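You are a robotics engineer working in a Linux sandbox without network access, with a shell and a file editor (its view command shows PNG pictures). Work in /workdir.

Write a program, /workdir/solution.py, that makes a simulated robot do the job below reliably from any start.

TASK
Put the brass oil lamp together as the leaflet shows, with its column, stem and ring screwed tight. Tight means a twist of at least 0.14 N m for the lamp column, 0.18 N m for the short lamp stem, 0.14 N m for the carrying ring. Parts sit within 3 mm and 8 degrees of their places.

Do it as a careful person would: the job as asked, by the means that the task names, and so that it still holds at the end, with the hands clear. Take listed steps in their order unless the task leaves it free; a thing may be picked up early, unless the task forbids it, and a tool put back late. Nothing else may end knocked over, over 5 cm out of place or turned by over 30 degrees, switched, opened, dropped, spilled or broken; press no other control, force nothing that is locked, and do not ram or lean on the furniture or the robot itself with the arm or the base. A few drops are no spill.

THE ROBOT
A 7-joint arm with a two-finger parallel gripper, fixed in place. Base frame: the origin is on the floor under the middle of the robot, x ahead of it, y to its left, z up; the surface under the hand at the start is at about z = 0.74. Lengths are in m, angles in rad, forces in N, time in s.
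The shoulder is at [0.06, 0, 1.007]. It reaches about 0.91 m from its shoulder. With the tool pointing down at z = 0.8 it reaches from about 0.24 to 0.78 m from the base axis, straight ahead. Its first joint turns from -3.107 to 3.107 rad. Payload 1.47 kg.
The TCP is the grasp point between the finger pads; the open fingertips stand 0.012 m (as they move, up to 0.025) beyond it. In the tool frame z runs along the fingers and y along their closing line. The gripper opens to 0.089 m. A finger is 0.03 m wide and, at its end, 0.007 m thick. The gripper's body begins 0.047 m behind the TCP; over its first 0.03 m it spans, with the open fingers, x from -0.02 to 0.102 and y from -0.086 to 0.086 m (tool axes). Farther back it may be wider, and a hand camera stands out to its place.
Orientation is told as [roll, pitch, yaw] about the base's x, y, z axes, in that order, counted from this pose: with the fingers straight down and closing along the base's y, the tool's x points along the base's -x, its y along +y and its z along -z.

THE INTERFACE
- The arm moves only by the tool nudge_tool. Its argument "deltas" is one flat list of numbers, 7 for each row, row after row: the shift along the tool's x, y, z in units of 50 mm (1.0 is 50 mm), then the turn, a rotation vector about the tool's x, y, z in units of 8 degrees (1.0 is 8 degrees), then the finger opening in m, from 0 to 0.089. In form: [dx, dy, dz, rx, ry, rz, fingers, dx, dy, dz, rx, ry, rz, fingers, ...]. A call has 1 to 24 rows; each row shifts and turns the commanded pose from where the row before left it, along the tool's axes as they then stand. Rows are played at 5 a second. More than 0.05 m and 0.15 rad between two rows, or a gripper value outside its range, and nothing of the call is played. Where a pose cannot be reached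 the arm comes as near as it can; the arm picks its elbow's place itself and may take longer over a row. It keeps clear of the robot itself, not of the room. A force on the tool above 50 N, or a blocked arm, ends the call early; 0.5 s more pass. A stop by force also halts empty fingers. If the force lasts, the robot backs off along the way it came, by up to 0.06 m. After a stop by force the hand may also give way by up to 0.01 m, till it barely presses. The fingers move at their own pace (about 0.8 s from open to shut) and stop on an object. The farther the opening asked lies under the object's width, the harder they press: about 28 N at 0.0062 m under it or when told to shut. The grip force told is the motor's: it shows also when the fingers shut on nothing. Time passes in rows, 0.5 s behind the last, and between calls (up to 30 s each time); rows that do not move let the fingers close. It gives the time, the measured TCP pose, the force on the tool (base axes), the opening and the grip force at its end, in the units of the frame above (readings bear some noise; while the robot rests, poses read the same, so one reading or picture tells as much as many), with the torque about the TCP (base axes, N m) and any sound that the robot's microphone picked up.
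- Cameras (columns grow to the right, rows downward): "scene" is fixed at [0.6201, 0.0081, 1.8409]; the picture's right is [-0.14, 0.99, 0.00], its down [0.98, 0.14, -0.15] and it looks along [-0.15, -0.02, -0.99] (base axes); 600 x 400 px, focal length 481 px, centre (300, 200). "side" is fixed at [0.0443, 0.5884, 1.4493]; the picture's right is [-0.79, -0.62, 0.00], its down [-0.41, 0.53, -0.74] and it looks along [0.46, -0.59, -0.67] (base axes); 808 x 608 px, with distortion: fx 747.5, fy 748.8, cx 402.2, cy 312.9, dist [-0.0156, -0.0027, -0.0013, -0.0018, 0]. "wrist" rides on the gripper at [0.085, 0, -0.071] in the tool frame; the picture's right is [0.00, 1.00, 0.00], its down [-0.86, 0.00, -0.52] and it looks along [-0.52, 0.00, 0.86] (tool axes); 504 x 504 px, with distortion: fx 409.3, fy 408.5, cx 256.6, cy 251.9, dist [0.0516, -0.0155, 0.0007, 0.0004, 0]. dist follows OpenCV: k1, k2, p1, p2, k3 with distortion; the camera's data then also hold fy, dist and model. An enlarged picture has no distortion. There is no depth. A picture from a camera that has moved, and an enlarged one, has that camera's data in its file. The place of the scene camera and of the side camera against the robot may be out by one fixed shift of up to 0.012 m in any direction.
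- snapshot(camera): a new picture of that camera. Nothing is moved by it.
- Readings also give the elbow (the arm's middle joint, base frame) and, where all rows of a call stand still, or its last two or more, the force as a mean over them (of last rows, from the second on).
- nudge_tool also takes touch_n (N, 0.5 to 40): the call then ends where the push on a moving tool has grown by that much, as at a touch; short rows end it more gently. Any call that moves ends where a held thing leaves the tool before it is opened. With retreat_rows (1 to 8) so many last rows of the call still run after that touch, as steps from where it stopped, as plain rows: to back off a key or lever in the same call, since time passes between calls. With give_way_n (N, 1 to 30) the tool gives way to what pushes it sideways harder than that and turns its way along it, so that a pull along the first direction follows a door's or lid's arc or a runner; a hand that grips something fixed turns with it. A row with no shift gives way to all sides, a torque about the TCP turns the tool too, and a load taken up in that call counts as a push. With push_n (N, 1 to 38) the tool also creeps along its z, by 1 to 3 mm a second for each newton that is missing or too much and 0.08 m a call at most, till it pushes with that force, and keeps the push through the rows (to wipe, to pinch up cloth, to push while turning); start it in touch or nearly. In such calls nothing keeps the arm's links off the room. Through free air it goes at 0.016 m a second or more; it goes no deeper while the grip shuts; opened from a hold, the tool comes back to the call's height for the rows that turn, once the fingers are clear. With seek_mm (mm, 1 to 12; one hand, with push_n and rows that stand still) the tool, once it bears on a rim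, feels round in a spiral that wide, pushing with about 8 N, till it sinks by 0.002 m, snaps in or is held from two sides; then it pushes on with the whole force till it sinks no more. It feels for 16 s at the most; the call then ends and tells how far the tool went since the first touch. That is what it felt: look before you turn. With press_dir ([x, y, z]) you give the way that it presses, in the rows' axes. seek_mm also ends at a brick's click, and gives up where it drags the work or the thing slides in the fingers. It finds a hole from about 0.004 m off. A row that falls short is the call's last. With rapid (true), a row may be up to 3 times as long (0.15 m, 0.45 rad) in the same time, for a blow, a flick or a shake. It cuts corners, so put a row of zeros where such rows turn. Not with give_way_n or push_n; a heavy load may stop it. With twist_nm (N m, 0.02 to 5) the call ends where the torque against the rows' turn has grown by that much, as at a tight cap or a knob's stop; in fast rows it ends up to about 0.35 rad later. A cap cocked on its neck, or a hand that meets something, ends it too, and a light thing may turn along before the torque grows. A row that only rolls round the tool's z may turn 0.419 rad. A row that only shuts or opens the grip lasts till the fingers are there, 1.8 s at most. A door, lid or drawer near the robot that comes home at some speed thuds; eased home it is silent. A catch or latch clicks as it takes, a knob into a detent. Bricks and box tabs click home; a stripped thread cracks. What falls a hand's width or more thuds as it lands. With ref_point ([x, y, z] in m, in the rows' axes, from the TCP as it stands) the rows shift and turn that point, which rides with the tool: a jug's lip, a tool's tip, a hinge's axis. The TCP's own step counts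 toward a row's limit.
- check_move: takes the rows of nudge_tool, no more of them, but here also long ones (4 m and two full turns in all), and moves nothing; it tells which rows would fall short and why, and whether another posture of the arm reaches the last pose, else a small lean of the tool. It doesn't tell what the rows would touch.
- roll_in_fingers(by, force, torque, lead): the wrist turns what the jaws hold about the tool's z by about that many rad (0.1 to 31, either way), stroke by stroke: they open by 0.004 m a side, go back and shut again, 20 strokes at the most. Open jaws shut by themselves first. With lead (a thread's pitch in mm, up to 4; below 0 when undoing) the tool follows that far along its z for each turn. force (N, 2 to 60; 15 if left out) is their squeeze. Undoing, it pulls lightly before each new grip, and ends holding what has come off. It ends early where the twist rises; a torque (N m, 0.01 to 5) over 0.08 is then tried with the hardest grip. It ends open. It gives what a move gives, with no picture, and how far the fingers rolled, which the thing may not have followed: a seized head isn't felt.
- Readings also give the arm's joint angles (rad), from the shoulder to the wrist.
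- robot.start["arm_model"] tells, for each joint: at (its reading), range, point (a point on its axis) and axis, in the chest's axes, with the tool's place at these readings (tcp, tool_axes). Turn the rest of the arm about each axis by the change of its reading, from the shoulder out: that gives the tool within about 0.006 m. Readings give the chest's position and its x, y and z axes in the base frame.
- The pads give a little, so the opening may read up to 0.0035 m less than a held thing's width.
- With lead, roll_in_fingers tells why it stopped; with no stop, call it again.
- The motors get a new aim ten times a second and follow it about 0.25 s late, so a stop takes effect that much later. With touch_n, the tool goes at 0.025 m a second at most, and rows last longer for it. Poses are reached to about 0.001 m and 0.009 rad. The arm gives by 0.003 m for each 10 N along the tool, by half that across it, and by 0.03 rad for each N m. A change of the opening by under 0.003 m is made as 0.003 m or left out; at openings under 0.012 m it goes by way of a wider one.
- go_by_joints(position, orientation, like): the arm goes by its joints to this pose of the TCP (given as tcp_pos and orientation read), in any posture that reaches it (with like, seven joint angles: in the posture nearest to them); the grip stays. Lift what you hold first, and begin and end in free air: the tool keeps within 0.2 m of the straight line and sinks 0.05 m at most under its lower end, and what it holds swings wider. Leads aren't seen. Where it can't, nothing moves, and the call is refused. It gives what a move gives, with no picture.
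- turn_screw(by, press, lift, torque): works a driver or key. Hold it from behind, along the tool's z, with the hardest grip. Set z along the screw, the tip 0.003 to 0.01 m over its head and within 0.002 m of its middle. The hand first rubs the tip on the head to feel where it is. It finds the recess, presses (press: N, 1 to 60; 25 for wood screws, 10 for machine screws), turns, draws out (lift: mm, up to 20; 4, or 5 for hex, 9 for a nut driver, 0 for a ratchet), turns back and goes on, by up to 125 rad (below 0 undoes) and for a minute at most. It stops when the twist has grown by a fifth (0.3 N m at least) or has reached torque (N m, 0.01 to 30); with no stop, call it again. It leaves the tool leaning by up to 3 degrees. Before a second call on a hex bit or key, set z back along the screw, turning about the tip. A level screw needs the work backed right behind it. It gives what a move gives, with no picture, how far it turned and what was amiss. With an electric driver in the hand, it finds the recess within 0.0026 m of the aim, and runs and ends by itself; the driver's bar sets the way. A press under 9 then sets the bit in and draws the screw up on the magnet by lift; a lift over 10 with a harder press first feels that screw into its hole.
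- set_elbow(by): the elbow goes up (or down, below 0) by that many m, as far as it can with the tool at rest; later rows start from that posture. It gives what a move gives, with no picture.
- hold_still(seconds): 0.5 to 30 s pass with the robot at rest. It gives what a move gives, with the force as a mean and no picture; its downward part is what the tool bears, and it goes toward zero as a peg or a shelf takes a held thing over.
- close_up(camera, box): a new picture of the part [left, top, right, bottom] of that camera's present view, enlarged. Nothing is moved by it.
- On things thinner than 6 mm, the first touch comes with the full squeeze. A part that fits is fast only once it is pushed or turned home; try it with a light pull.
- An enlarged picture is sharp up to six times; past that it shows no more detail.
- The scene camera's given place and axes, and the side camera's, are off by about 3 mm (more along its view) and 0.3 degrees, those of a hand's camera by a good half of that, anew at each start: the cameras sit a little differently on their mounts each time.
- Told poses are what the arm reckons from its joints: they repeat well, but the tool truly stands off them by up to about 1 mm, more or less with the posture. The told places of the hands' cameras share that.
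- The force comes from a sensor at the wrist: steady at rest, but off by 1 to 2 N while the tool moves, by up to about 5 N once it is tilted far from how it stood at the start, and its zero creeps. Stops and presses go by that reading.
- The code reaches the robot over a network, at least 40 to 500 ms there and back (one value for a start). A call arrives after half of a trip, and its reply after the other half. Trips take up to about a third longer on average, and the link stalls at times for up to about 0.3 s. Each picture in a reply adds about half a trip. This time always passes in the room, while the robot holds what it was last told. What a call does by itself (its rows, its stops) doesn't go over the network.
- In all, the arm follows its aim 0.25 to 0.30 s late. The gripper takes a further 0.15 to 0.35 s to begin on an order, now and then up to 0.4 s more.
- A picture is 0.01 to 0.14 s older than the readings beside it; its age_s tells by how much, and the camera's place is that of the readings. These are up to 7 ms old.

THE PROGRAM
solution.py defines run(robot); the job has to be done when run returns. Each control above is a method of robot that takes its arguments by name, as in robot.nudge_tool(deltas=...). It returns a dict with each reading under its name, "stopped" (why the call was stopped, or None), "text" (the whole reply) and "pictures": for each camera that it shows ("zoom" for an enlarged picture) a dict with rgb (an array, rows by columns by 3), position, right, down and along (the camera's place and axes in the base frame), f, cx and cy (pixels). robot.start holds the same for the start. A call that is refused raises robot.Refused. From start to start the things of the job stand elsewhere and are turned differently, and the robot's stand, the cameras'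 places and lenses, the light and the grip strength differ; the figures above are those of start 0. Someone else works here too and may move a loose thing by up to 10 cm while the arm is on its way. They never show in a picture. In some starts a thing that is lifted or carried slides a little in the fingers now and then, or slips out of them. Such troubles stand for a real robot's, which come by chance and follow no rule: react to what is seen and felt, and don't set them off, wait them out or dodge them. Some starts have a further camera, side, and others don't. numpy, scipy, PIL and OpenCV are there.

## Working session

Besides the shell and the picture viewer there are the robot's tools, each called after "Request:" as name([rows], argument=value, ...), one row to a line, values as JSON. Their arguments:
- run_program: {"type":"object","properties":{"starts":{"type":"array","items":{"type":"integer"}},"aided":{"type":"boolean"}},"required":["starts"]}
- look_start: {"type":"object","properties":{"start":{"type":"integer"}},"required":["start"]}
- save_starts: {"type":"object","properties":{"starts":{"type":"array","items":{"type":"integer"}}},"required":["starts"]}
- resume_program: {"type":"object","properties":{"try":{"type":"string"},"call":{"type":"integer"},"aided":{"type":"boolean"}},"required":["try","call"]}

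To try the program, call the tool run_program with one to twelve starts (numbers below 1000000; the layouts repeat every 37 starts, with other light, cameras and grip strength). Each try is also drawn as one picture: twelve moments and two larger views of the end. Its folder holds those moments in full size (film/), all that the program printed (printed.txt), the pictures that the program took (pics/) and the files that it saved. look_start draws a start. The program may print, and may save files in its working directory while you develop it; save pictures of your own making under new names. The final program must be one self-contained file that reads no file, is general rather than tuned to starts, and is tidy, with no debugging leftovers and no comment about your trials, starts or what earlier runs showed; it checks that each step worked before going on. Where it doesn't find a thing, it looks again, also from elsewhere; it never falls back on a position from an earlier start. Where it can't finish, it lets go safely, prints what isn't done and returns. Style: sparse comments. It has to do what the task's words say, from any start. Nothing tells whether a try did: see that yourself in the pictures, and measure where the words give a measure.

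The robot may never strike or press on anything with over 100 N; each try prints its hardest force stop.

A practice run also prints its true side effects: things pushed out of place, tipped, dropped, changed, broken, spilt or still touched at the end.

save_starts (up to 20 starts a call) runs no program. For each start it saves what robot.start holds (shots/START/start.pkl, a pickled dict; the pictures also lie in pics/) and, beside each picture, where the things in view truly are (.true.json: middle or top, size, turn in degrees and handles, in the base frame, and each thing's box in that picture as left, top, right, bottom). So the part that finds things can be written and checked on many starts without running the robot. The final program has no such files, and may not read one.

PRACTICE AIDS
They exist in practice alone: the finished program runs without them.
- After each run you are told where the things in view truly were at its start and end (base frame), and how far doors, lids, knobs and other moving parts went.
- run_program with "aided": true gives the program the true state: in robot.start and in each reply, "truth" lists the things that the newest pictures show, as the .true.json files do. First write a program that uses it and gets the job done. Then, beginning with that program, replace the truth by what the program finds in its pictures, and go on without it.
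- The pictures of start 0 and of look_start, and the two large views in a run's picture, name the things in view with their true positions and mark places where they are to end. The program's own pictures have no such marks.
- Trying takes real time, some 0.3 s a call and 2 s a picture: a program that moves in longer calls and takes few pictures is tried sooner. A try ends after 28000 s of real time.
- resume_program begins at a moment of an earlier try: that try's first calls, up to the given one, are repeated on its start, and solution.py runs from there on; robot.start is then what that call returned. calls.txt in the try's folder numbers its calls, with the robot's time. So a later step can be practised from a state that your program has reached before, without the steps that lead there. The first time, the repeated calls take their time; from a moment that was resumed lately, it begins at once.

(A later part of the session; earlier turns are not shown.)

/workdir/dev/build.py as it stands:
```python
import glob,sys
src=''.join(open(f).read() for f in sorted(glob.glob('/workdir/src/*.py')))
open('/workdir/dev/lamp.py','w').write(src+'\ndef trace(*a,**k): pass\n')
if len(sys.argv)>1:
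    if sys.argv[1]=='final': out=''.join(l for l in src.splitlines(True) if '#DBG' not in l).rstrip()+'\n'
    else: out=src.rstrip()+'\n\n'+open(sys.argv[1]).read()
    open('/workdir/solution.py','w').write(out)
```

```bash
cd /workdir && cat src/e_plan.py
```

```text
# ---------------------------------------------------------------- choosing grasps

# For each part: the middle of a grip (its y is the closing line), its width, its number of turns about z, its price.
SIDEWAYS = turn(90 * DEG * X)
GRIPS = {
    'foot': [(shift(29 * MM * Z), 36, 24, 0)],
    'column': [(shift(32 * MM * Z), 35, 36, 0)],
    'font': [(shift(28 * MM * Z), 80, 2, 0), (shift(27 * MM * Z), 16, 24, 0.3)],
    'lid': [(shift(17 * MM * Z), 24, 24, 0)],
    'stem': [(shift(26 * MM * Z), 27, 36, 0), (shift(31 * MM * Z) @ SIDEWAYS, 62, 2, 2)],
    'ring': [(shift(42 * MM * Z) @ SIDEWAYS @ turn(90 * DEG * Z), 47.5, 2, 0),
             (shift(42 * MM * Z) @ SIDEWAYS, 47.5, 12, 2), (shift(33 * MM * Z) @ SIDEWAYS, 66, 2, 2)],
    'wick holder': [(shift(20.5 * MM * Z), 15, 24, 0)],
    'shade': [(shift(82 * MM * Z), 2, 2, 0)],
}
# Where on the pad the middle of the grip lies: across it, and behind the tip.
PAD_PLACES = [*itertools.product((0, -4, 4, -8, 8, -11, 11), (3.5, 5, 6.5, 8, 11, 14)), (-12.5, 2.5), (12.5, 2.5)]
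PAD_PLACES = sorted(((x * MM, d * MM, 8 / min(d, 15 - abs(x)) - 0.7) for x, d in PAD_PLACES),
                    key=lambda place: place[2] + 20 * abs(place[0]))
BACK_OFF = 0.05


class Grasp:
    """G is the tool's pose in the part's frame."""

    def __init__(self, G, width, opening):
        self.G, self.width, self.opening = G, width, opening
        self.shut, self.open = hand_boxes(width), hand_boxes(opening)

    def suits(self, thing):
        points = apply(inverse(self.G), thing.shape.points)
        checks = [(self.shut[:4], 0, -0.4), (self.shut[4:], 0, 1.5)] + [(self.open, d, 2) for d in (0, 0.012, 0.025)]
        return all(box_distance(boxes, points + back * Z, 3 * MM) > least * MM for boxes, back, least in checks)

    def gap(self, T, obstacles, enough):
        """The clearance of the hand as it shuts at T, and on its way there or back."""
        gap = obstacles.hand_gap(T, self.shut)
        for back in (0, 0.012, 0.03, BACK_OFF):
            if gap >= enough:
                gap = min(gap, obstacles.hand_gap(T @ shift(-back * Z), self.open))
        return gap


def tightness(gap):
    return 150 * max(0.007 - gap, 0)


def lean(T):
    return np.arccos(np.clip(-T[..., 2, 2], -1, 1))


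def grasps(arm, thing, obstacles):
    """Yields the ways to take a thing, the easiest first: cost, and grasps that differ only on the pads."""
    ways = []
    for middle, width, spins, price in GRIPS[thing.kind]:
        for spin, pitch in itertools.product(circle(spins), circle(36)):
            G = middle @ turn(spin * Z) @ turn(pitch * Y) @ DOWN
            T = thing.T @ G
            if lean(T) < 63 * DEG and abs(T[2, 1]) < 0.45:
                ways.append((G, width * MM, price + 0.6 * lean(T) + 4 * abs(T[2, 1])))
                if price > 1 and 0.04 < abs(T[2, 1]) < 0.2:
                    lower_pad = apply(T, -np.sign(T[2, 1]) * width / 2 * MM * Y)
                    levelled = about(lower_pad, swung(T[:3, 1], unit(T[:3, 1] * [1, 1, 0]))) @ T
                    ways.append((inverse(thing.T) @ levelled, width * MM, ways[-1][2] + 0.2))
    if not ways:
        return
    goals = [thing.T @ G @ shift(-0.02 * Z) for G, _, _ in ways]
    for cost, i, q in arm.reachable(goals, [way[2] for way in ways]):
        G, width, _ = ways[i]
        if obstacles.arm_gap(arm.chain.links(q)) < 0.02:
            continue
        found = []
        for (x, depth, price), spare in itertools.product(PAD_PLACES, (0.015, 0.008)):
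            if len(found) > 7 or (found and found[-1][1].pad == (x, depth)):
                continue
            shifted = G @ shift((-x, 0, depth - fingertip(width)))
            if apply(thing.T @ shifted, box_corners(hand_boxes(width)[:2]))[..., 2].min() < TABLE + 1.0 * MM:
                continue
            grasp = Grasp(shifted, width, min(width + spare, OPEN))
            gap = grasp.gap(thing.T @ grasp.G, obstacles, 2.5 * MM)
            if gap >= 2.5 * MM and grasp.suits(thing):
                grasp.pad, grasp.q = (x, depth), q
                found.append((price + tightness(gap + 2 * MM) + 40 * (0.015 - spare), grasp))
        if found:
            yield cost, found


def grasp_cost(arm, thing, obstacles):
    return min([cost + min(price for price, _ in choices)
                for cost, choices in itertools.islice(grasps(arm, thing, obstacles), 6)], default=np.inf)


class Seat:
    """Where a part is let go (T); how far above that it first meets what takes it, and how far it may fall."""

    def __init__(self, T, entry, fall=0.0, price=0.0):
        self.T, self.entry, self.fall, self.price = T, entry, fall, price

    def above(self, height):
        return shift(height * Z) @ self.T


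HOVER = 0.012
STANDOFF = 0.04


def best_placing(arm, choices, seats, obstacles, limit=np.inf):
    """The cheapest way to bring the thing to one of the seats with one of these grasps: cost, grasp, seat."""
    goals = np.array([seat.above(seat.entry) @ choices[0][1].G for seat in seats])
    prices = np.where(lean(goals) < 100 * DEG, [seat.price for seat in seats] + 0.5 * lean(goals), np.inf)
    best = (limit, None, None)
    for cost, i, q in arm.reachable(goals, prices):
        seat = seats[i]
        if cost + min(price for price, _ in choices) >= best[0]:
            break
        if obstacles.arm_gap(arm.chain.links(q)) < 0.02 + seat.entry / 2:
            continue
        for price, grasp in choices:
            if cost + price >= best[0]:
                continue
            low = seat.above(seat.fall) @ grasp.G
            gap = grasp.gap(low, obstacles, 1.5 * MM)
            for height in np.arange(0.012, seat.entry + STANDOFF, 0.012):
                if gap >= 1.5 * MM:
                    gap = min(gap, obstacles.hand_gap(shift(height * Z) @ low, grasp.shut))
            ends = [low, seat.above(seat.entry + STANDOFF) @ grasp.G, low @ shift(-BACK_OFF * Z)]
            if gap >= 1.5 * MM and cost + price + tightness(gap) < best[0] and arm.follows(q, ends):
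                best = (cost + price + tightness(gap), grasp, seat)
                seat.q = q
    return best


def plan(arm, thing, seats, tried=()):
    """A grasp that brings the thing to one of the seats, or None. Grasps like those tried before cost more."""
    obstacles = arm.obstacles(thing)
    best, weighed, rivals = (np.inf, None, None), {}, 0
    for cost, choices in itertools.islice(grasps(arm, thing, obstacles), 150 if seats else 0):
        if cost + 0.8 > best[0] or rivals > 12:
            break
        rivals += best[1] is not None
        first = choices[0][1]
        T = thing.T @ first.G
        cost += sum(1.5 * (np.linalg.norm(rotvec(inverse(T) @ old)) < 0.3) for old in tried)
        if not arm.follows(first.q, [T, T @ shift(-BACK_OFF * Z), shift(0.04 * Z) @ T]):
            continue
        fresh = []
        for price, grasp in choices:
            key = (grasp.opening, *np.round(grasp.G[2 if thing.kind in ROUND else slice(3)], 3).ravel())
            if cost + price < weighed.get(key, np.inf):
                weighed[key] = cost + price
                fresh.append((price, grasp))
        if fresh:
            price, grasp, seat = best_placing(arm, fresh, seats, obstacles, best[0] - cost)
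            if grasp:
                best = (cost + price, grasp, seat)
    trace('plan', thing.kind, best[0], rivals)  #DBG
    if best[1]: best[1].seat = best[2]  #DBG
    return best[1]
```

```bash
cd /workdir && sed -n 1,330p src/f_job.py
```

```text
# ---------------------------------------------------------------- knowing where things are

FLAT = [0.01, 0.01, 0.0006, 0.003, 0.003]
FIXED = 1e-4
AXIAL = ('foot', 'column', 'lid', 'stem')
ON_FONT = ('font', 'wick holder', 'shade')


class Bench:
    """What is known of the things on the table, and the looks that keep it so."""

    def __init__(self, robot):
        self.things = []
        self.arm = Arm(robot, self.things)
        self.scene_error = np.zeros(3)
        self.places = np.array([self.arm.chain.shoulder * [1, 1, 0] + r * level(a * DEG) + PLANE * Z
                                for r in np.linspace(0.3, 0.63, 23) for a in range(-76, 77, 2)])
        self.margins = np.zeros(len(self.places))
        self.emptied = []
        self.stale, self.lamp_moved, self.calibrated = True, False, False

    def loose(self, kind):
        return [t for t in self.things if t.kind == kind and not t.fitted]

    def lamp(self, *kinds):
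        return [t for t in self.things if t.fitted and (t.kind in kinds or not kinds)]

    def missing(self):
        kinds = [t.kind for t in self.things]
        return [kind for kind, n in INVENTORY.items() for _ in range(n - kinds.count(kind))]

    def trial(self, pics, things, slack, reach=5 * MM, axes=np.eye(3), guess=np.eye(4)):
        """How well these things fit the pictures at best, and the motion that takes them there."""
        copies = [Thing(t.kind, guess @ t.T) for t in things]
        score = fit(pics, copies, slack, [t for t in self.things if t not in things], reach, axes)
        return score, copies[0].T @ inverse(things[0].T)

    def measure(self, pics, thing, reach=5 * MM):
        """Fits a loose thing to the pictures, within the ways that it can rest."""
        spin = FIXED if thing.kind in ROUND else 0.2
        if thing.upright:
            thing.T = about(thing.centre, swung(thing.T[:3, 2], Z)) @ thing.T if not thing.aloft else thing.T
            slack, axes = FLAT + [spin], np.eye(3)
        else:
            slack, axes = [0.01, 0.01, 0.005, spin, 0.2, 0.2], frame(Z, thing.T[:3, 2], Z)[:3, :3]
        score = fit(pics, [thing], slack, self.things, reach, axes)
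        if not thing.upright and thing.points[:, 2].min() < TABLE:
            thing.T = on_table(thing.kind, thing.T)
        return score

    def detect(self, view, kinds, known):
        found = find(view, [kind for kind in kinds if SHAPES[kind].colour in ('paper', 'wood')], known)
        for block in [t for t in known + found if t.kind == 'shade block']:
            for T in shades_in(block):
                places = [t.T[:3, 3] for t in known + found if t.kind == 'shade'] + self.emptied
                if (kinds.count('shade') > sum(t.kind == 'shade' for t in found)
                        and all(np.linalg.norm(place - T[:3, 3]) > 0.03 for place in places)):
                    found.append(Thing('shade', T))
        left = list(kinds)
        for thing in found:
            left.remove(thing.kind)
        return found + find(view, [kind for kind in left if 'brass' in SHAPES[kind].colour], known + found)

    def overview(self):
        """The table as the scene camera shows it, the arm being swung aside."""
        arm, pics = self.arm, []
        if not self.things:
            pics = arm.scene_pictures()
            arm.slide(max(0, 1.08 - arm.T[2, 3]) * Z, step=0.04)
        for side in sorted((-1.45, 1.45), key=lambda a: abs(a - arm.q[0])):
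            out = level(side)
            goals = [frame(-Z, out, arm.chain.shoulder * [1, 1, 0] + r * out + 1.08 * Z) for r in (0.46, 0.52, 0.4)]
            try:
                arm.go_to_one(goals, [0, 1, 2])
            except Setback:
                continue
            pics += arm.scene_pictures()
        pics = pics or arm.scene_pictures()
        for pic in pics:
            pic.C = shift(-self.scene_error) @ pic.C
        return plan_view(pics)

    def survey(self):
        """Finds the loose things anew."""
        view = self.overview()
        before = [t for t in self.things if not t.fitted and t is not self.arm.held
                  and view.shows(apply(t.T, t.shape.corners)).mean() > 0.7]
        self.things[:] = [t for t in self.things if t not in before]
        for new in self.detect(view, self.missing(), list(self.things)):
            same = [t for t in before if t.kind == new.kind and t.kind not in PERIOD
                    and np.linalg.norm(t.centre - new.centre) < 0.006 and t.T[:3, 2] @ new.T[:3, 2] > 0.9]
            self.things.append(same[0] if same else new)
        self.margins = np.maximum(self.margins, table_margins(view, self.things, self.places))
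        self.stale = False
        trace('survey; missing', self.missing(), pic=view, things=self.things)  #DBG

    def refresh(self, pic):
        """Brings the loose things that a picture from the hand shows up to date."""
        doubtful = {}
        for thing in [t for t in self.things if not t.fitted and t is not self.arm.held]:
            share = pic.shows(thing.points).mean()
            if share > 0.1:
                before = thing.T
                score = self.measure([pic], thing, 7 * MM)
                if not score > 0.6:
                    thing.T = before
                    if share > 0.7 and np.isfinite(score) and thing.kind != 'leaflet':
                        doubtful[thing] = score
        kinds = [t.kind for t in doubtful] + [kind for kind in self.missing() if kind != 'leaflet']
        if not kinds:
            return
        self.things[:] = [t for t in self.things if t not in doubtful]
        for new in self.detect(plan_view([pic]), kinds, list(self.things)):
            doubtful[new] = np.nan_to_num(self.measure([pic], new, 7 * MM)) - 0.05
        trace('doubtful', [(t.kind, round(float(s), 2), t.centre) for t, s in doubtful.items()], pic=pic, things=self.things + list(doubtful))  #DBG
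        for thing in sorted(doubtful, key=doubtful.get, reverse=True):
            twin = any(t.kind == thing.kind and np.linalg.norm(t.centre - thing.centre) < 0.014 for t in self.things)
            if thing.kind in self.missing() and doubtful[thing] > 0.3 and not twin:
                self.things.append(thing)
        self.stale = self.stale or any(t.kind in self.missing() for t in doubtful)

    def search(self, kind):
        """Goes over the table with the hand's camera till a loose thing of this kind is found."""
        places = [r * level(a * DEG) for r, angles in ((0.4, (-60, -20, 20, 60)), (0.7, (75, 50, 25, 0, -25, -50)))
                  for a in angles]
        for tilt, place in itertools.product((0, 0.55), places):
            try:
                self.arm.look(place + TABLE * Z, 0.45, [slanted(tilt, heading(place) + np.pi / 2)])
            except Setback:
                continue
            self.refresh(self.arm.picture())
            if self.loose(kind):
                return
        raise Setback(f'no {kind} is to be found')

    def in_sight(self, thing):
        """A test for tool poses: whether the hand's camera sees most of the thing from there."""
        points = thing.points[::len(thing.shape.points) // 30 + 1]
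        others = [t for t in self.things if t not in (thing, self.arm.held) and t.points[:, 2].max() > TABLE + 0.03]

        def hidden(eye):
            return np.any([t.shape.hides(apply(inverse(t.T), points), apply(inverse(t.T), eye)) for t in others], 0)

        anyway = np.all([hidden(thing.centre - 0.3 * slanted(0.7, angle)) for angle in circle(6)], 0)
        return lambda T: np.mean(hidden((T @ self.arm.mount)[:3, 3]) & ~anyway) < 0.3

    def locate(self, kind, preference=lambda thing: 0):
        """Looks at a loose thing of this kind from above; gives it with the picture."""
        arm = self.arm
        if self.stale or not self.loose(kind):
            self.survey()
        if not self.loose(kind):
            self.search(kind)
        thing = max(self.loose(kind), key=preference)
        sights = [-Z]
        if kind == 'shade' and thing.upright:
            sights = [slanted(0.5, heading(side * thing.T[:3, 1])) for side in (-1, 1)]
        for _ in range(2):
            arm.look(thing.centre, 0.28, sights, self.in_sight(thing))
            self.refresh(arm.picture())
            if self.stale or not self.loose(kind):
                break
            place = thing.centre
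            thing = min(self.loose(kind), key=lambda t: np.linalg.norm(t.centre - place))
            if np.linalg.norm(thing.centre - place) < 0.06:
                pic = arm.picture(thing.centre, thing.shape.radius + 0.012)
                score = self.measure([pic], thing)
                trace('locate', kind, score, thing.centre, lean(thing.T @ DOWN) / DEG, pic=pic, things=[thing])  #DBG
                if score > 0.55:
                    return thing, pic
                self.things.remove(thing)
                break
        raise Setback(f'the {kind} cannot be made out')

    def calibrate(self, foot, pic):
        """Measures the foot, and how the hand's camera truly sits, from views all round it."""
        arm, pics = self.arm, [pic]
        out = unit((foot.centre - arm.chain.shoulder) * [1, 1, 0])
        leans = np.arange(0, 41, 5) * DEG
        for height, rolls in ((0.16, (2.0, -2.0)), (0.07, (-2.0, 0, 2.0))):
            arm.go_to_one([frame(slanted(a, heading(out)), out, foot.centre) @ shift(-(height + 0.008) * Z)
                           for a in leans], 10 * leans, margin=0.015)
            for roll in rolls:
                try:
                    arm.travel(np.r_[arm.q[:6], roll], arm.T @ turn((roll - arm.q[6]) * Z))
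                except Setback:
                    continue
                pics.append(arm.picture(foot.centre, 0.085))
        scores = [self.trial([pic], [foot], FLAT + [FIXED], 4 * MM)[0] for pic in pics]
        if len(pics) < 4 or not np.min(scores) > 0.6:
            raise Setback('the foot was not seen from all round')
        told = pic.C
        score = fit(pics, [foot], [0.005, 0.005, 0.0003, 1e-3, 1e-3, FIXED], lens=[0.001] * 3 + [0.004] * 3)
        arm.lens = arm.lens @ inverse(told) @ pic.C
        self.calibrated = True
        trace('lens', score, scores, arm.lens[:3, 3] * 1000, rotvec(arm.lens) / DEG, foot.T[:3, 3], self.scene_error, np.median(arm.offsets, 0) * 1000)  #DBG

    def match_cameras(self):
        """Takes the scene camera's error from where the hand's camera sees the foot."""
        for foot in self.loose('foot'):
            self.arm.look(foot.centre, 0.3)
            score, motion = self.trial([self.arm.picture()], [foot], [0.02, 0.02, 0.0003, 1e-3, 1e-3, FIXED], 0.022)
            if score > 0.7:
                self.scene_error = (foot.centre - apply(motion, foot.centre)) * [1, 1, 0]
                for thing in self.things:
                    thing.T = shift(-self.scene_error) @ thing.T

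    def track_lamp(self, pics, reach=8 * MM):
        """Fits the lamp to the pictures; its font may have turned as well."""
        core = [t for t in self.lamp(*AXIAL) if t.checked]
        score, motion = self.trial(pics, core, [reach, reach, 0.3 * MM] + [FIXED] * 3, reach)
        way = (apply(motion, core[0].centre) - core[0].centre) * [1, 1, 0]
        self.lamp_moved = not score > 0.55
        trace('track', score, way * 1000)  #DBG
        if self.lamp_moved:
            raise Setback('the lamp is not where it was')
        if np.linalg.norm(way) < 2 * MM:
            for pic in pics:
                pic.C = shift(-way) @ pic.C
        else:
            for thing in self.lamp():
                thing.T = shift(way) @ thing.T
        for font in self.lamp('font'):
            best = (0, 0)
            for angle in sorted(np.arange(-80, 91, 10) * DEG, key=abs):
                score, motion = self.trial(pics, [font], [0.4 * MM] * 3 + [0.002, 0.002, 0.1], 7 * MM,
                                           guess=about(font.centre, turn(angle * Z)))
                best = max(best, (np.nan_to_num(score), rotvec(motion)[2]))
                if best[0] > 0.75:
                    break
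            trace('font turned', best[0], best[1] / DEG, angle / DEG)  #DBG
            for thing in self.lamp(*ON_FONT):
                thing.T = about(font.centre, turn(best[1] * Z)) @ thing.T

    def find_lamp(self):
        arm, foot = self.arm, self.lamp('foot')[0]
        for take in (self.lamp_view, self.overview):
            known = [t for t in self.things if not t.fitted and np.linalg.norm(t.centre - foot.centre) > 0.2]
            for seen in find(take(), ['foot'], known):
                way = (seen.centre - foot.centre) * [1, 1, 0]
                for thing in self.lamp():
                    thing.T = shift(way) @ thing.T
                arm.look(foot.centre, 0.42)
                try:
                    return self.track_lamp([arm.picture()], 0.022)
                except Setback:
                    continue
        raise Setback('the lamp is not to be found')

    def lamp_view(self):
        self.arm.look(self.lamp('foot')[0].centre, 0.45)
        return plan_view([self.arm.picture()])


# ---------------------------------------------------------------- the job

PITCH = 1.25 * MM
THREAD = 3 * PITCH
# For each screwed part: the twist asked for, and the width and the fingertips' height at which it is turned.
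SCREWED = {'column': (0.14, 32, 56.5), 'stem': (0.18, 27, 19), 'ring': (0.14, 8, 33)}
# For each part on the lamp's axis: its height above the table, and how far it slides over the part below.
STACK = {'column': (32, 12), 'font': (92, 65.5), 'lid': (126, 31.5), 'stem': (146, 11.5), 'ring': (196, 12)}
STEPS = ['column', 'font', 'lid', 'stem', 'ring'] + ['wick holder'] * 4 + ['shade'] * 2


class Job(Bench):
    def __init__(self, robot):
        super().__init__(robot)
        self.grasp, self.tried, self.misses = None, [], 0
        self.vetted, self.inspected = [], False

    def to_do(self):
        left = list(STEPS)
        for thing in self.lamp(*STEPS):
            if thing.checked:
                left.remove(thing.kind)
        return left

    def step(self):
        unchecked = [t for t in self.lamp() if not t.checked]
        if self.arm.held and not self.lamp_moved:
            self.deliver()
        elif not self.lamp():
            self.begin()
        elif self.lamp_moved:
            self.find_lamp()
        elif unchecked and unchecked[0].kind in SCREWED and not unchecked[0].tight and not self.misses:
            self.screw(unchecked[0])
        elif unchecked:
            self.confirm(unchecked[0])
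        elif self.to_vet():
            self.vet(self.to_vet()[0])
        elif self.to_do():
            self.fetch(self.to_do()[0])
        else:
            self.inspect()

    def work(self):
        """Goes step by step till the lamp is finished, or till too many steps in a row have brought nothing."""
        least, reason, idle, since = len(STEPS), 'it made no headway', 0, self.arm.reply['time_s']
        while self.to_do() or not self.inspected:
            if idle > 60 or self.arm.reply['time_s'] > since + 900:
                return reason
            try:
                self.step()
            except (Setback, self.arm.robot.Refused) as setback:
                trace('SETBACK', setback)  #DBG
                reason = setback
            idle += 1
            if len(self.to_do()) < least:
                least, idle, since = len(self.to_do()), 0, self.arm.reply['time_s']
                self.tried, self.arm.shunned = [], []
        return None

    def give_up(self):
        """Leaves what the hand holds on the table, or else on whatever is below it."""
        for release in (self.put_down, self.lower_and_let_go):
            with contextlib.suppress(Setback, self.arm.robot.Refused):
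                if self.arm.held:
                    release()

    def lower_and_let_go(self):
        self.sink(self.arm.held.points[:, 2].min() - TABLE)
        self.let_go()

    def begin(self):
        """Takes the foot as the lamp's start; one too far out to be worked on from above is brought nearer first."""
        self.arm.fingers(OPEN)
        if not self.things:
            self.survey()
```

```bash
cd /workdir && sed -n 330,800p src/f_job.py
```

```text
            self.survey()
            self.match_cameras()
        foot, pic = self.locate('foot')
        if not self.calibrated:
            self.calibrate(foot, pic)
        if np.linalg.norm((foot.centre - self.arm.chain.shoulder)[:2]) > 0.645:
            self.take(foot, pic)
        else:
            foot.T, foot.fitted, foot.checked = shift([*foot.T[:2, 3], TABLE]), True, True

    def to_vet(self):
        early = len(self.lamp()) == 1
        return [t for t in self.things if early and t.kind in STEPS[1:] and t not in self.vetted]

    def vet(self, thing):
        """Moves a part away early if the finished lamp would be in the way of taking it."""
        foot = self.lamp('foot')[0].T[:3, 3]
        planned = [Thing(kind, shift(foot + height * MM * Z) @ turn((heading(foot) + np.pi / 2) * Z))
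                   for kind, (height, _) in STACK.items()]

        def cost(part, more):
            return grasp_cost(self.arm, part, Obstacles([t for t in self.things if t is not part] + more))

        self.vetted.append(thing)
        if cost(thing, planned) > 3:
            thing, pic = self.locate(thing.kind, lambda t: -np.linalg.norm(t.centre - thing.centre))
            trace('NOTE vet', thing.kind, thing.centre, cost(thing, planned), cost(thing, []))  #DBG
            if cost(thing, planned) > cost(thing, []) + 1:
                self.take(thing, pic)

    # ------------------------------------------------------------ taking and putting down

    def fetch(self, kind):
        def ease(thing):
            failures = sum(np.linalg.norm(T[:3, 3] - thing.centre) < 0.03 for T in self.tried)
            return thing.aloft - np.linalg.norm(thing.centre - self.arm.chain.shoulder) - 0.15 * failures

        self.take(*self.locate(kind, ease))

    def take(self, thing, pic):
        kind = thing.kind
        grasp = (plan(self.arm, thing, self.seats(kind), self.tried)
                 or plan(self.arm, thing, self.spots(thing), self.tried))
        self.tried.append(thing.T @ grasp.G if grasp else shift(thing.centre))
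        if grasp is None:
            raise Setback(f'the {kind} cannot be taken where it lies')
        self.pick(thing, grasp, pic)

    def pick(self, thing, grasp, pic):
        arm, self.grasp = self.arm, grasp
        arm.fingers(grasp.opening)
        arm.go_near(grasp.q, thing.T @ grasp.G @ shift(-BACK_OFF * Z))
        before = thing.centre
        close = arm.picture(thing.centre, thing.shape.radius + 0.012)
        self.measure([pic, close], thing, 3 * MM)
        score = support([close], [thing], self.things)
        trace('pick', thing.kind, score, (thing.centre - before) * 1000, 'lean', lean(arm.T) / DEG, grasp.pad, grasp.width, arm.q, pic=close, things=[thing])  #DBG
        if score < 0.5 or np.linalg.norm(thing.centre - before) > 6 * MM:
            raise Setback(f'the {thing.kind} is not where it was')
        goal = thing.T @ grasp.G
        lowest = apply(goal, box_corners(grasp.shut[:2]))[..., 2].min()
        goal = shift(max(0, TABLE + 1.0 * MM - lowest) * Z) @ goal
        arm.move(goal @ shift(-0.035 * Z), rest=0)
        if arm.move(goal, step=0.004, touch_n=7) and np.linalg.norm(arm.T[:3, 3] - goal[:3, 3]) > 2.5 * MM:
            self.let_go()
            raise Setback(f'the hand met something on its way to the {thing.kind}')
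        arm.fingers(0)
        trace('shut', arm.width, arm.reply['grip_force'], arm.reply['ft_force'], (arm.T[:3, 3] - goal[:3, 3]) * 1000)  #DBG
        if not -4.5 * MM < arm.width - grasp.width < 2.5 * MM:
            self.let_go()
            raise Setback(f'the fingers missed the {thing.kind}')
        arm.hold = inverse(arm.T) @ thing.T
        arm.hold[1, 3] = inverse(grasp.G)[1, 3]
        arm.held, arm.held_width = thing, arm.width
        self.misses = 0
        if thing.kind == 'shade':
            self.emptied.append(thing.T[:3, 3])
        arm.slide((0.08 if thing.aloft else 0.04) * Z, step=0.01)
        self.check_hold()

    def check_hold(self):
        """Measures how the thing lies in the fingers."""
        arm, thing, grasp = self.arm, self.arm.held, self.grasp
        pics, axes = [arm.picture(thing.centre, thing.shape.radius + 0.012)], arm.T[:3, :3]
        score, motion = self.trial(pics, [thing], [0.6 * MM, 0.3 * MM, 0.6 * MM, 0.006, 0.015, 0.006], 2 * MM, axes)
        firm = score  #DBG
        pivot, bar = apply(arm.T, (grasp.pad[0], 0, fingertip(grasp.width) - grasp.pad[1])), score + 0.06
        for angle, drop in itertools.product((0, -12, 12, -25, 25, -40, 40), (0, 0.007)):
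            if not score < 0.88:
                break
            guess = shift(-drop * Z) @ about(pivot, turn(angle * DEG * axes[:, 1]))
            slid = self.trial(pics, [thing], [4 * MM, 0.5 * MM, 4 * MM, 0.02, 0.15, 0.02], 5 * MM, axes, guess)
            if slid[0] > bar:
                score, motion = slid
                bar = score + 0.02
        trace('hold', thing.kind, firm, score, (apply(motion, thing.centre) - thing.centre) @ axes * 1000, rotvec(motion) @ axes / DEG, arm.width, pic=pics[0], things=[Thing(thing.kind, motion @ thing.T)])  #DBG
        if score < 0.6:
            self.misses += 2
            raise Setback(f'the {thing.kind} is not seen in the fingers')
        thing.T = motion @ thing.T
        arm.hold = inverse(arm.T) @ thing.T
        grasp.G = inverse(arm.hold)

    def let_go(self):
        arm = self.arm
        arm.held = None
        arm.fingers(self.grasp.opening)
        arm.move(arm.T @ shift(-BACK_OFF * Z), step=0.012)

    def spots(self, thing, rest=None):
        """Free places on the table, within easy reach, where the thing could rest."""
        places, margins = self.places, self.margins - thing.shape.radius
        room = self.arm.obstacles(thing).tree.query(places)[0] - thing.shape.radius
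        out = np.linalg.norm((places - self.arm.chain.shoulder)[:, :2], axis=1)
        prices = 25 * np.maximum(0.06 - room, 0) + 30 * np.maximum(0.06 - margins, 0) + 6 * np.maximum(out - 0.53, 0)
        prices += np.linalg.norm(places - thing.centre, axis=1) + 100 * (np.minimum(room, margins) < 0.012)
        rest, seats, chosen = resting(thing) if rest is None else rest, [], []
        for i in np.argsort(prices):
            if prices[i] < 100 and len(chosen) < 5 and all(np.linalg.norm(places[i] - p) > 0.06 for p in chosen):
                chosen.append(places[i])
                for angle in circle(12):
                    T = on_table(thing.kind, shift(places[i]) @ turn(angle * Z) @ rest)
                    seats.append(Seat(T, 0.0, 2 * MM, prices[i] + 1.0 * (1 + T[:3, 2] @ unit(places[i] * [1, 1, 0]))))
        return seats

    def placing(self, seats):
        return best_placing(self.arm, [(0, self.grasp)], seats, self.arm.obstacles())[2] if seats else None

    def put_down(self):
        """Sets the held thing down on the table."""
        arm, thing, grasp = self.arm, self.arm.held, self.grasp
        hanging = swung(arm.T[:3, 2], -Z) @ shift(-thing.centre) @ thing.T
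        raised = [Seat(seat.above(0.01), 0.0, price=seat.price) for seat in self.spots(thing, hanging)]
        seat = self.placing(self.spots(thing)) or self.placing(raised)
        if seat is None:
            raise Setback(f'there is no place to put the {thing.kind} down')
        arm.go_near(seat.q, seat.above(STANDOFF) @ grasp.G)
        arm.move(seat.above(8 * MM) @ grasp.G, step=0.012)
        arm.slide(-0.024 * Z, step=1.5 * MM, touch_n=4, rest=0)
        thing.T = on_table(thing.kind, shift(thing.centre) @ resting(thing))
        trace('put down', thing.kind, thing.centre)  #DBG
        self.let_go()

    # ------------------------------------------------------------ fitting parts

    def seats(self, kind):
        if not self.lamp() or kind != self.to_do()[0]:
            return []
        foot = self.lamp('foot')[0].T
        if kind in STACK:
            height, entry = np.multiply(STACK[kind], MM)
            free = THREAD * (kind in SCREWED)
            across = heading(foot[:3, 3] - self.arm.chain.shoulder) + np.pi / 2
            return [Seat(shift(foot[:3, 3] + (height + free) * Z) @ turn(a * Z), entry - free,
                         price=(kind == 'font') * abs(wrap(a - across, np.pi))) for a in circle(24)]
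        font = self.lamp('font')[0].T
        if kind == 'wick holder':
            seats = [Seat(font @ cup @ shift(24 * MM * Z) @ turn(a * Z), 12 * MM, 2 * MM)
                     for cup in CUPS for a in circle(18)]
        else:
            seats = [Seat(font @ slot @ shift(19.7 * MM * Z) @ turn(a * Z), 16.5 * MM) for slot in SLOTS for a in circle(2)]
        return [seat for seat in seats if all(np.linalg.norm(t.T[:2, 3] - seat.T[:2, 3]) > 0.02 for t in self.lamp(kind))]

    def deliver(self):
        arm, thing = self.arm, self.arm.held
        seat = self.placing(self.seats(thing.kind)) if self.misses < 4 else None
        if seat is None:
            return self.put_down()
        self.misses += 1
        self.aim(seat)
        if not self.insert(seat):
            arm.slide((seat.entry + HOVER - self.height_over(seat)) * Z, step=0.005)
            raise Setback(f'the {thing.kind} does not go in')
        thing.T, thing.fitted, self.misses, self.inspected = seat.T, True, 0, False
        self.let_go()

    def aim(self, seat):
        """Brings the held part over its seat, measuring both on the way."""
        arm, grasp, kind = self.arm, self.grasp, self.arm.held.kind
        arm.go_near(seat.q, seat.above(seat.entry + STANDOFF) @ grasp.G)
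        planned, pics = grasp.G, []
        for height, radius in ((STANDOFF, 0.075), (HOVER, 0.06)):
            if pics:
                arm.move(seat.above(seat.entry + height) @ grasp.G, step=0.012)
            pics.append(arm.picture(seat.above(seat.entry)[:3, 3], radius))
            self.check_hold()
            if (np.linalg.norm(rotvec(inverse(planned) @ grasp.G)) > 4 * DEG
                    or np.linalg.norm(planned[:3, 3] - grasp.G[:3, 3]) > 3 * MM):
                self.misses -= 0.5
                raise Setback(f'the {kind} has shifted in the fingers')
        parts = self.lamp() if kind in STACK else self.lamp('font')
        slack = [2 * MM, 2 * MM, 0.4 * MM] + ([FIXED] * 3 if kind in STACK else [0.004, 0.004, 0.03])
        score, motion = self.trial(pics, parts, slack, 3 * MM)
        trace('target', score, (apply(motion, seat.T[:3, 3]) - seat.T[:3, 3]) * 1000, rotvec(motion) / DEG, arm.q, pic=pics[-1], things=[Thing(t.kind, motion @ t.T) for t in parts] + [arm.held])  #DBG
        if score < 0.45:
            self.lamp_moved = True
            arm.slide(STANDOFF * Z)
            raise Setback('the lamp is not where it was')
        if np.isfinite(score):
            seat.T = motion @ seat.T

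    def height_over(self, seat):
        return self.arm.held.T[2, 3] - seat.T[2, 3]

    def sink(self, by):
        """Lowers the hand by so much at most; gives whether it met something."""
        far = by > 0.02
        return bool(self.arm.slide(-by * Z, step=(2.5 if far else 1.2) * MM, touch_n=6 if far else 4, rest=0))

    def insert(self, seat):
        """Lowers the held part into its seat, feeling round wherever it catches."""
        arm = self.arm
        for _ in range(2):
            arm.move(seat.above(seat.entry + 2.5 * MM) @ self.grasp.G, step=0.005)
        seeks = 0
        for way in (min(seat.entry + 4.5 * MM, 0.015), None, None, None, None):
            caught = self.sink(way or self.height_over(seat) + 2 * MM)
            height = self.height_over(seat)
            trace('sink', caught, height * 1000, arm.reply['ft_force'], arm.reply['wrist_torque'])  #DBG
            if caught and height > seat.fall + 2.5 * MM:
                if seeks > 2:
                    break
                seeks += 1
                arm.play([np.zeros(6)] * 2, push_n=8, seek_mm=3, press_dir=(-Z @ arm.T[:3, :3]).tolist())
                trace('SEEK', height * 1000, self.height_over(seat) * 1000, (arm.held.T[:3, 3] - seat.T[:3, 3]) * 1000, arm.reply['stopped'])  #DBG
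                if self.height_over(seat) > height - 1.5 * MM:
                    break
            if self.height_over(seat) <= seat.fall + (2.5 if caught else 1.0) * MM:
                return True
        return False

    # ------------------------------------------------------------ screwing

    def twist(self, thing, angle, rest=0, **options):
        """Turns the gripped part along its thread; gives whether a rising torque stopped that."""
        arm, start, n = self.arm, self.arm.T, int(angle / 0.35) + 1
        row = np.array([0, 0, PITCH / (2 * np.pi), 0, 0, 1]) * angle / n
        stopped = arm.play([row] * n + [np.zeros(6)] * rest, **options)
        turned = wrap(rotvec(inverse(start) @ arm.T)[2] - angle / 2) + angle / 2
        left = thing.T[2, 3] - self.proper_place(thing)[2, 3]
        thing.T = shift(-min(turned * PITCH / (2 * np.pi), left) * Z) @ thing.T @ turn(-turned * Z)
        trace('twist', angle, turned, arm.reply['wrist_torque'], arm.reply['ft_force'], arm.T[:3, 3] * 1000, arm.width, arm.q[6])  #DBG
        return 'torque' in (stopped or '')

    def tighten(self, thing, torque):
        """Turns on in small steps till the wrist, at rest, reads this torque. Pressing down keeps the foot still."""
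        arm, tight = self.arm, False
        arm.slide(-2 * MM * Z)
        for _ in range(24):
            if tight or arm.q[6] > 2.85:
                break
            self.twist(thing, 0.04, rest=2)
            tight = arm.reply['wrist_torque'][2] >= torque
        trace('NOTE tight', thing.kind, tight, torque, arm.reply['wrist_torque'][2], _)  #DBG
        arm.slide(2 * MM * Z)
        return tight

    def screw(self, thing):
        """Turns a part home from above, stroke by stroke, and tightens it."""
        arm = self.arm
        asked, width, tips = SCREWED[thing.kind]
        width, flat = width * MM, thing.kind == 'ring'
        clear, rise = 0.058 if flat else width + 0.012, 0.07 if thing.kind == 'column' else 0.045

        def grip(across, higher=0.0):
            return frame(-Z, across, thing.T[:3, 3] + (tips * MM + fingertip(width) + higher) * Z)

        yaw = heading(thing.T[:3, 3] - arm.chain.shoulder) + (0.4 if flat else 2.7)
        if flat:
            yaw -= (yaw - heading(thing.T[:3, 0])) % np.pi
        self.misses += 1
        arm.fingers(clear)
        arm.go_to_one([grip(level(yaw), rise)], [0], margin=0.004)
        try:
            arm.move(grip(level(yaw), 0.008), step=0.015)
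            if arm.move(grip(level(yaw)), step=0.002, touch_n=5) and arm.T[2, 3] > grip(X, 2.5 * MM)[2, 3]:
                raise Setback(f'the {thing.kind} stands too high to be screwed')
            snug = False
            for _ in range(16 if flat else 10):
                zero = arm.reply['wrist_torque'][2]
                arm.fingers(0)
                if not -4.5 * MM < arm.width - width < 3 * MM:
                    raise Setback(f'the fingers missed the {thing.kind}')
                if snug:
                    thing.tight, snug = self.tighten(thing, zero + 1.35 * asked), False
                    if thing.tight:
                        return
                else:
                    snug = self.twist(thing, 2.8 - arm.q[6], twist_nm=0.1)
                arm.fingers(clear)
                back = np.pi * (arm.q[6] > 0.35) if flat else max(arm.q[6] - 1.5, 0) if snug else arm.q[6] + 2.8
                n = int(back / 0.41) + 1
                arm.play([np.array([0, 0, -3 * MM, 0, 0, 0])] + [np.array([0, 0, 0, 0, 0, -back / n])] * n)
                arm.move(grip(arm.T[:3, 0]), rest=2 * snug)
            raise Setback(f'the {thing.kind} does not get tight')
        finally:
            arm.fingers(clear)
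            arm.slide(rise * Z)

    # ------------------------------------------------------------ checking

    def proper_place(self, thing):
        """Where a fitted part belongs, turned as it is."""
        if thing.kind not in STACK:
            return thing.T
        place = self.lamp('foot')[0].T[:3, 3] + STACK[thing.kind][0] * MM * Z
        return shift(place) @ turn(heading(thing.T[:3, 0]) * Z)

    def sits_right(self, pic, thing):
        guess = self.proper_place(thing) @ inverse(thing.T)
        spin = FIXED if thing.kind in ROUND else 0.1
        score, motion = self.trial([pic], [thing], [0.4 * MM, 0.4 * MM, 4 * MM, 0.01, 0.01, spin], guess=guess)
        off = (motion @ thing.T)[:3, 3] - (guess @ thing.T)[:3, 3]
        trace('sits', thing.kind, score, off * 1000, rotvec(motion @ inverse(guess)) / DEG, pic=pic, things=[Thing(thing.kind, motion @ thing.T)])  #DBG
        return score > 0.7 and np.linalg.norm(off) < 3 * MM

    def side_look(self, thing, angles, distance=0.25, margin=0.02):
        arm = self.arm
        arm.look(thing.centre, distance, [slanted(45 * DEG, angle) for angle in angles], self.in_sight(thing))
        pics = [arm.picture(), arm.picture(thing.centre, thing.shape.radius + margin)]
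        self.track_lamp(pics)
        pics[1].cluttered = True
        return pics[1]

    def confirm(self, thing):
        """Looks whether a part sits in its place; one that does not is screwed on, taken off or sought."""
        pics, angles = [], circle(12)
        for _ in range(2):
            pics.append(self.side_look(thing, angles))
            if self.sits_right(pics[-1], thing) and (thing.tight or thing.kind not in SCREWED):
                thing.T, thing.checked = self.proper_place(thing), True
                return
            angles = heading(pics[-1].C[:3, 2]) + np.array([-1.5, 1.5])
        fits = [self.trial(pics, [thing], [4 * MM, 4 * MM, 6 * MM, 0.15, 0.15, 0.15], 7 * MM, guess=shift(height * Z))
                for height in np.arange(0, 0.07 if thing.kind == 'font' else 0.035, 0.007)]
        score, motion = max(fits, key=lambda result: np.nan_to_num(result[0]))
        trace('NOTE astray', thing.kind, score, (motion @ thing.T)[:3, 3] - thing.T[:3, 3], rotvec(motion) / DEG, pic=pics[-1], things=[Thing(thing.kind, motion @ thing.T)])  #DBG
        self.misses = 0
        if not score > 0.78:
            self.things.remove(thing)
        elif thing.kind in SCREWED and (motion @ thing.T)[2, 3] < self.proper_place(thing)[2, 3] + THREAD + 3 * MM:
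            thing.tight = False
        else:
            thing.T, thing.fitted = motion @ thing.T, False
        raise Setback(f'the {thing.kind} does not sit in its place')

    def inspect(self):
        """Looks the lamp over from two sides; a part that is not seen in its place has to be confirmed anew."""
        stem, doubtful = self.lamp('stem')[0], self.lamp('ring', 'wick holder', 'shade')
        for side in (-1, 1):
            pic = self.side_look(stem, [heading(stem.centre) + 0.8 * side], 0.33, 0.11)
            doubtful = [thing for thing in doubtful if not self.sits_right(pic, thing)]
        for thing in doubtful:
            thing.checked = False
        trace('NOTE inspect', [t.kind for t in doubtful])  #DBG
        self.inspected = True


def resting(thing):
    """The thing's nearest way of resting on a bare table, round the origin."""
    axis = thing.T[:3, 2]
    stands = thing.kind not in LYING or (axis[2] > 0.7 and thing.kind not in ('ring', 'shade'))
    tilt = 0 if stands else LYING[thing.kind] * DEG
    return swung(axis, -slanted(tilt, heading(-axis))) @ shift(-thing.centre) @ thing.T


def run(robot):
    job = Job(robot)
    trace(job=job)  #DBG
    reason = job.work()
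    if reason:
        job.give_up()
        print(f'Not done: {", ".join(job.to_do()) or "the last look"}; {reason}.')
```

```bash
cd /workdir && python3 dev/build.py dev/dbg.py
```

```text
(no output)
```

Request:
run_program(starts=[4,7])

```text
start 4: the program ran to its end; ended at 1845 s after 1148 calls; force stops 0; side effects: none; picture: runs/027_start4/film.png
truly, at the start (base frame, m): lamp foot middle [0.614, 0.256, 0.762], turned -32.0 degrees; four-beaked oil font middle [0.246, 0.464, 0.758], turned -112.0 degrees; wick holder middle [0.433, 0.346, 0.758], turned -28.0 degrees; wick holder middle [0.531, 0.339, 0.758], turned -17.0 degrees; wick holder middle [0.574, 0.493, 0.758], turned -119.0 degrees; wick holder middle [0.494, 0.406, 0.758], turned 36.0 degrees; font lid middle [0.37, 0.256, 0.75], turned 68.0 degrees; lamp shade middle [0.604, 0.059, 0.793], turned -40.0 degrees; lamp shade middle [0.673, 0.002, 0.793], turned -40.0 degrees; lamp column middle [0.787, 0.135, 0.767], turned 29.0 degrees; short lamp stem middle [0.769, 0.052, 0.754], turned 12.0 degrees; carrying ring middle [0.857, 0.235, 0.748], turned -177.0 degrees
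truly, at the end (base frame, m): lamp foot middle [0.614, 0.254, 0.762], turned -34.0 degrees; four-beaked oil font middle [0.614, 0.254, 0.85], turned 113.0 degrees; wick holder middle [0.584, 0.182, 0.875], turned -55.0 degrees; wick holder middle [0.541, 0.284, 0.875], turned -23.0 degrees; wick holder middle [0.643, 0.326, 0.875], turned 75.0 degrees; wick holder middle [0.686, 0.225, 0.875], turned -13.0 degrees; font lid middle [0.614, 0.255, 0.876], turned 46.0 degrees; lamp shade middle [0.592, 0.193, 0.75], turned -119.0 degrees; lamp shade middle [0.588, 0.315, 0.9], turned -156.0 degrees; lamp column middle [0.614, 0.254, 0.835], turned -179.0 degrees; short lamp stem middle [0.614, 0.254, 0.917], turned 74.0 degrees; carrying ring middle [0.614, 0.254, 0.969], turned -172.0 degrees

1642.2 c1010 doubtful [] #288
1646.8 c1012 doubtful [] #289
1649.7 c1014 doubtful [] #290
1652.3 c1016 doubtful [] #291
1655.6 c1017 NOTE posture [ 0.347  0.038 -0.349  1.871  0.019  0.695 -0.005] [ 0.     0.034  0.     1.875 -0.     0.689  0.001] 
1655.6 c1018 doubtful [] #292
1658.2 c1020 doubtful [] #293
1661.2 c1022 doubtful [] #294
1664.7 c1024 doubtful [] #295
1668.0 c1026 doubtful [] #296
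1670.7 c1028 doubtful [] #297
1674.1 c1030 doubtful [] #298
1676.6 c1032 doubtful [] #299
1679.0 c1034 doubtful [('wick block', 0.6, array([0.433, 0.546, 0.75 ])), ('wick block', 0.6, array([0.431, 0.544, 0.749]))] #300
1681.5 c1036 doubtful [] #301
1684.7 c1038 doubtful [] #302
1687.8 c1040 doubtful [] #303
1690.1 c1042 doubtful [] #304
1690.1 c1042 SETBACK no shade is to be found 
1690.1 c1042 -- 
1701.5 c1053 survey; missing ['shade'] #305
1712.0 c1056 doubtful [] #306
1714.4 c1058 doubtful [] #307
1717.8 c1060 doubtful [] #308
1720.3 c1062 doubtful [] #309
1724.1 c1064 doubtful [] #310
1727.0 c1066 doubtful [] #311
1729.6 c1068 doubtful [] #312
1732.3 c1069 NOTE posture [ 0.408  0.031 -0.414  1.881  0.023  0.686 -0.016] [ 0.     0.034  0.     1.875 -0.     0.689  0.001] 
1732.3 c1070 doubtful [] #313
1735.8 c1072 doubtful [] #314
1738.9 c1074 doubtful [] #315
1742.4 c1076 doubtful [] #316
1745.7 c1078 doubtful [] #317
1748.6 c1080 doubtful [] #318
1752.0 c1082 doubtful [] #319
1754.7 c1084 doubtful [] #320
1757.1 c1086 doubtful [] #321
1759.4 c1088 doubtful [] #322
1761.9 c1090 doubtful [] #323
1765.1 c1092 doubtful [] #324
1767.4 c1094 doubtful [] #325
1767.4 c1094 SETBACK no shade is to be found 
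1767.4 c1094 -- 
1777.8 c1105 survey; missing ['shade'] #326
1788.1 c1108 doubtful [] #327
1790.3 c1110 doubtful [] #328
1793.2 c1112 doubtful [] #329
1796.4 c1114 doubtful [] #330
1800.9 c1116 doubtful [] #331
1803.0 c1118 doubtful [] #332
1806.3 c1120 doubtful [] #333
1808.8 c1121 NOTE posture [ 0.408  0.04  -0.415  1.873  0.033  0.693 -0.026] [ 0.     0.034  0.     1.875 -0.     0.689  0.001] 
1808.8 c1122 doubtful [] #334
1811.5 c1124 doubtful [] #335
1814.4 c1126 doubtful [] #336
1817.9 c1128 doubtful [] #337
1821.1 c1130 doubtful [] #338
1823.8 c1132 doubtful [] #339
1827.2 c1134 doubtful [] #340
1829.7 c1136 doubtful [] #341
1832.7 c1138 doubtful [] #342
1835.7 c1140 doubtful [] #343
1838.8 c1142 doubtful [] #344
1841.9 c1144 doubtful [] #345
1844.1 c1146 doubtful [] #346
1844.1 c1146 SETBACK no shade is to be found 
Not done: shade; no shade is to be found.

start 7: the program ran to its end; ended at 1288 s after 824 calls; force stops 0; side effects: none; picture: runs/027_start7/film.png
truly, at the start (base frame, m): lamp foot middle [0.508, 0.101, 0.762], turned 56.0 degrees; four-beaked oil font middle [0.292, 0.401, 0.758], turned -13.0 degrees; wick holder middle [0.442, 0.249, 0.758], turned 72.0 degrees; wick holder middle [0.41, 0.321, 0.758], turned -169.0 degrees; wick holder middle [0.128, 0.578, 0.758], turned -73.0 degrees; wick holder middle [0.243, 0.617, 0.758], turned -52.0 degrees; font lid middle [0.442, 0.654, 0.75], turned -110.0 degrees; lamp shade middle [0.622, 0.021, 0.793], turned -45.0 degrees; lamp shade middle [0.685, -0.044, 0.793], turned -45.0 degrees; lamp column middle [0.553, 0.26, 0.756], turned -119.0 degrees; short lamp stem middle [0.553, -0.022, 0.753], turned -64.0 degrees; carrying ring middle [0.868, 0.094,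 0.748], turned -15.0 degrees; wick block middle [0.396, 0.509, 0.749], turned -45.0 degrees
truly, at the end (base frame, m): lamp foot middle [0.509, 0.101, 0.762], turned 57.0 degrees; four-beaked oil font middle [0.509, 0.102, 0.85], turned -84.0 degrees; wick holder middle [0.558, 0.163, 0.875], turned 55.0 degrees; wick holder middle [0.46, 0.041, 0.875], turned 147.0 degrees; wick holder middle [0.57, 0.052, 0.875], turned -137.0 degrees; wick holder middle [0.448, 0.151, 0.875], turned -107.0 degrees; font lid middle [0.509, 0.101, 0.876], turned -70.0 degrees; lamp shade middle [0.502, 0.167, 0.9], turned 6.0 degrees; lamp shade middle [0.482, 0.31, 0.742], turned -107.0 degrees; lamp column middle [0.509, 0.101, 0.835], turned 73.0 degrees; short lamp stem middle [0.509, 0.101, 0.917], turned 71.0 degrees; carrying ring middle [0.509, 0.101, 0.969], turned -59.0 degrees; wick block middle [0.396, 0.509, 0.749], turned -45.0 degrees; leaflet middle [0.747, 0.472, 0.873], turned -33.0 degrees; shade block middle [0.652, -0.013, 0.751], turned -45.0 degrees; peg board middle [0.785, 0.078, 0.751], turned -45.0 degrees
CK the shade cannot be taken where it lies 
1261.5 c785 -- 
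1263.6 c788 locate shade 0.9748 [0.482 0.311 0.744] 93.28 #165
1263.6 c788 plan shade inf 0 
1263.6 c788 plan shade inf 0 
1263.6 c788 SETBACK the shade cannot be taken where it lies 
1263.6 c788 -- 
1265.8 c791 locate shade 0.9759 [0.482 0.311 0.744] 93.19 #166
1265.8 c791 plan shade inf 0 
1265.8 c791 plan shade inf 0 
1265.8 c791 SETBACK the shade cannot be taken where it lies 
1265.8 c791 -- 
1268.0 c794 locate shade 0.9792 [0.482 0.311 0.744] 93.61 #167
1268.0 c794 plan shade inf 0 
1268.0 c794 plan shade inf 0 
1268.0 c794 SETBACK the shade cannot be taken where it lies 
1268.0 c794 -- 
1270.1 c797 locate shade 0.9712 [0.482 0.311 0.744] 93.22 #168
1270.1 c797 plan shade inf 0 
1270.1 c797 plan shade inf 0 
1270.1 c797 SETBACK the shade cannot be taken where it lies 
1270.1 c797 -- 
1272.3 c800 locate shade 0.9699 [0.482 0.311 0.744] 94.33 #169
1272.3 c800 plan shade inf 0 
1272.3 c800 plan shade inf 0 
1272.3 c800 SETBACK the shade cannot be taken where it lies 
1272.3 c800 -- 
1274.4 c803 locate shade 0.9991 [0.483 0.31  0.743] 91.97 #170
1274.4 c803 plan shade inf 0 
1274.4 c803 plan shade inf 0 
1274.4 c803 SETBACK the shade cannot be taken where it lies 
1274.4 c803 -- 
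1276.6 c806 locate shade 0.994 [0.482 0.311 0.744] 93.76 #171
1276.6 c806 plan shade inf 0 
1276.6 c806 plan shade inf 0 
1276.6 c806 SETBACK the shade cannot be taken where it lies 
1276.6 c806 -- 
1278.7 c809 locate shade 0.9925 [0.482 0.311 0.744] 92.76 #172
1278.7 c809 plan shade inf 0 
1278.7 c809 plan shade inf 0 
1278.7 c809 SETBACK the shade cannot be taken where it lies 
1278.7 c809 -- 
1280.9 c812 locate shade 0.9853 [0.482 0.311 0.743] 92.5 #173
1280.9 c812 plan shade inf 0 
1280.9 c812 plan shade inf 0 
1280.9 c812 SETBACK the shade cannot be taken where it lies 
1280.9 c812 -- 
1283.1 c815 locate shade 0.9811 [0.482 0.311 0.744] 93.13 #174
1283.1 c815 plan shade inf 0 
1283.1 c815 plan shade inf 0 
1283.1 c815 SETBACK the shade cannot be taken where it lies 
1283.1 c815 -- 
1285.2 c818 locate shade 0.9965 [0.482 0.311 0.744] 93.22 #175
1285.2 c818 plan shade inf 0 
1285.2 c818 plan shade inf 0 
1285.2 c818 SETBACK the shade cannot be taken where it lies 
1285.2 c818 -- 
1287.4 c821 locate shade 0.9783 [0.482 0.311 0.744] 94.02 #176
1287.4 c821 plan shade inf 0 
1287.4 c821 plan shade inf 0 
1287.4 c821 SETBACK the shade cannot be taken where it lies 
Not done: shade; the shade cannot be taken where it lies.
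```

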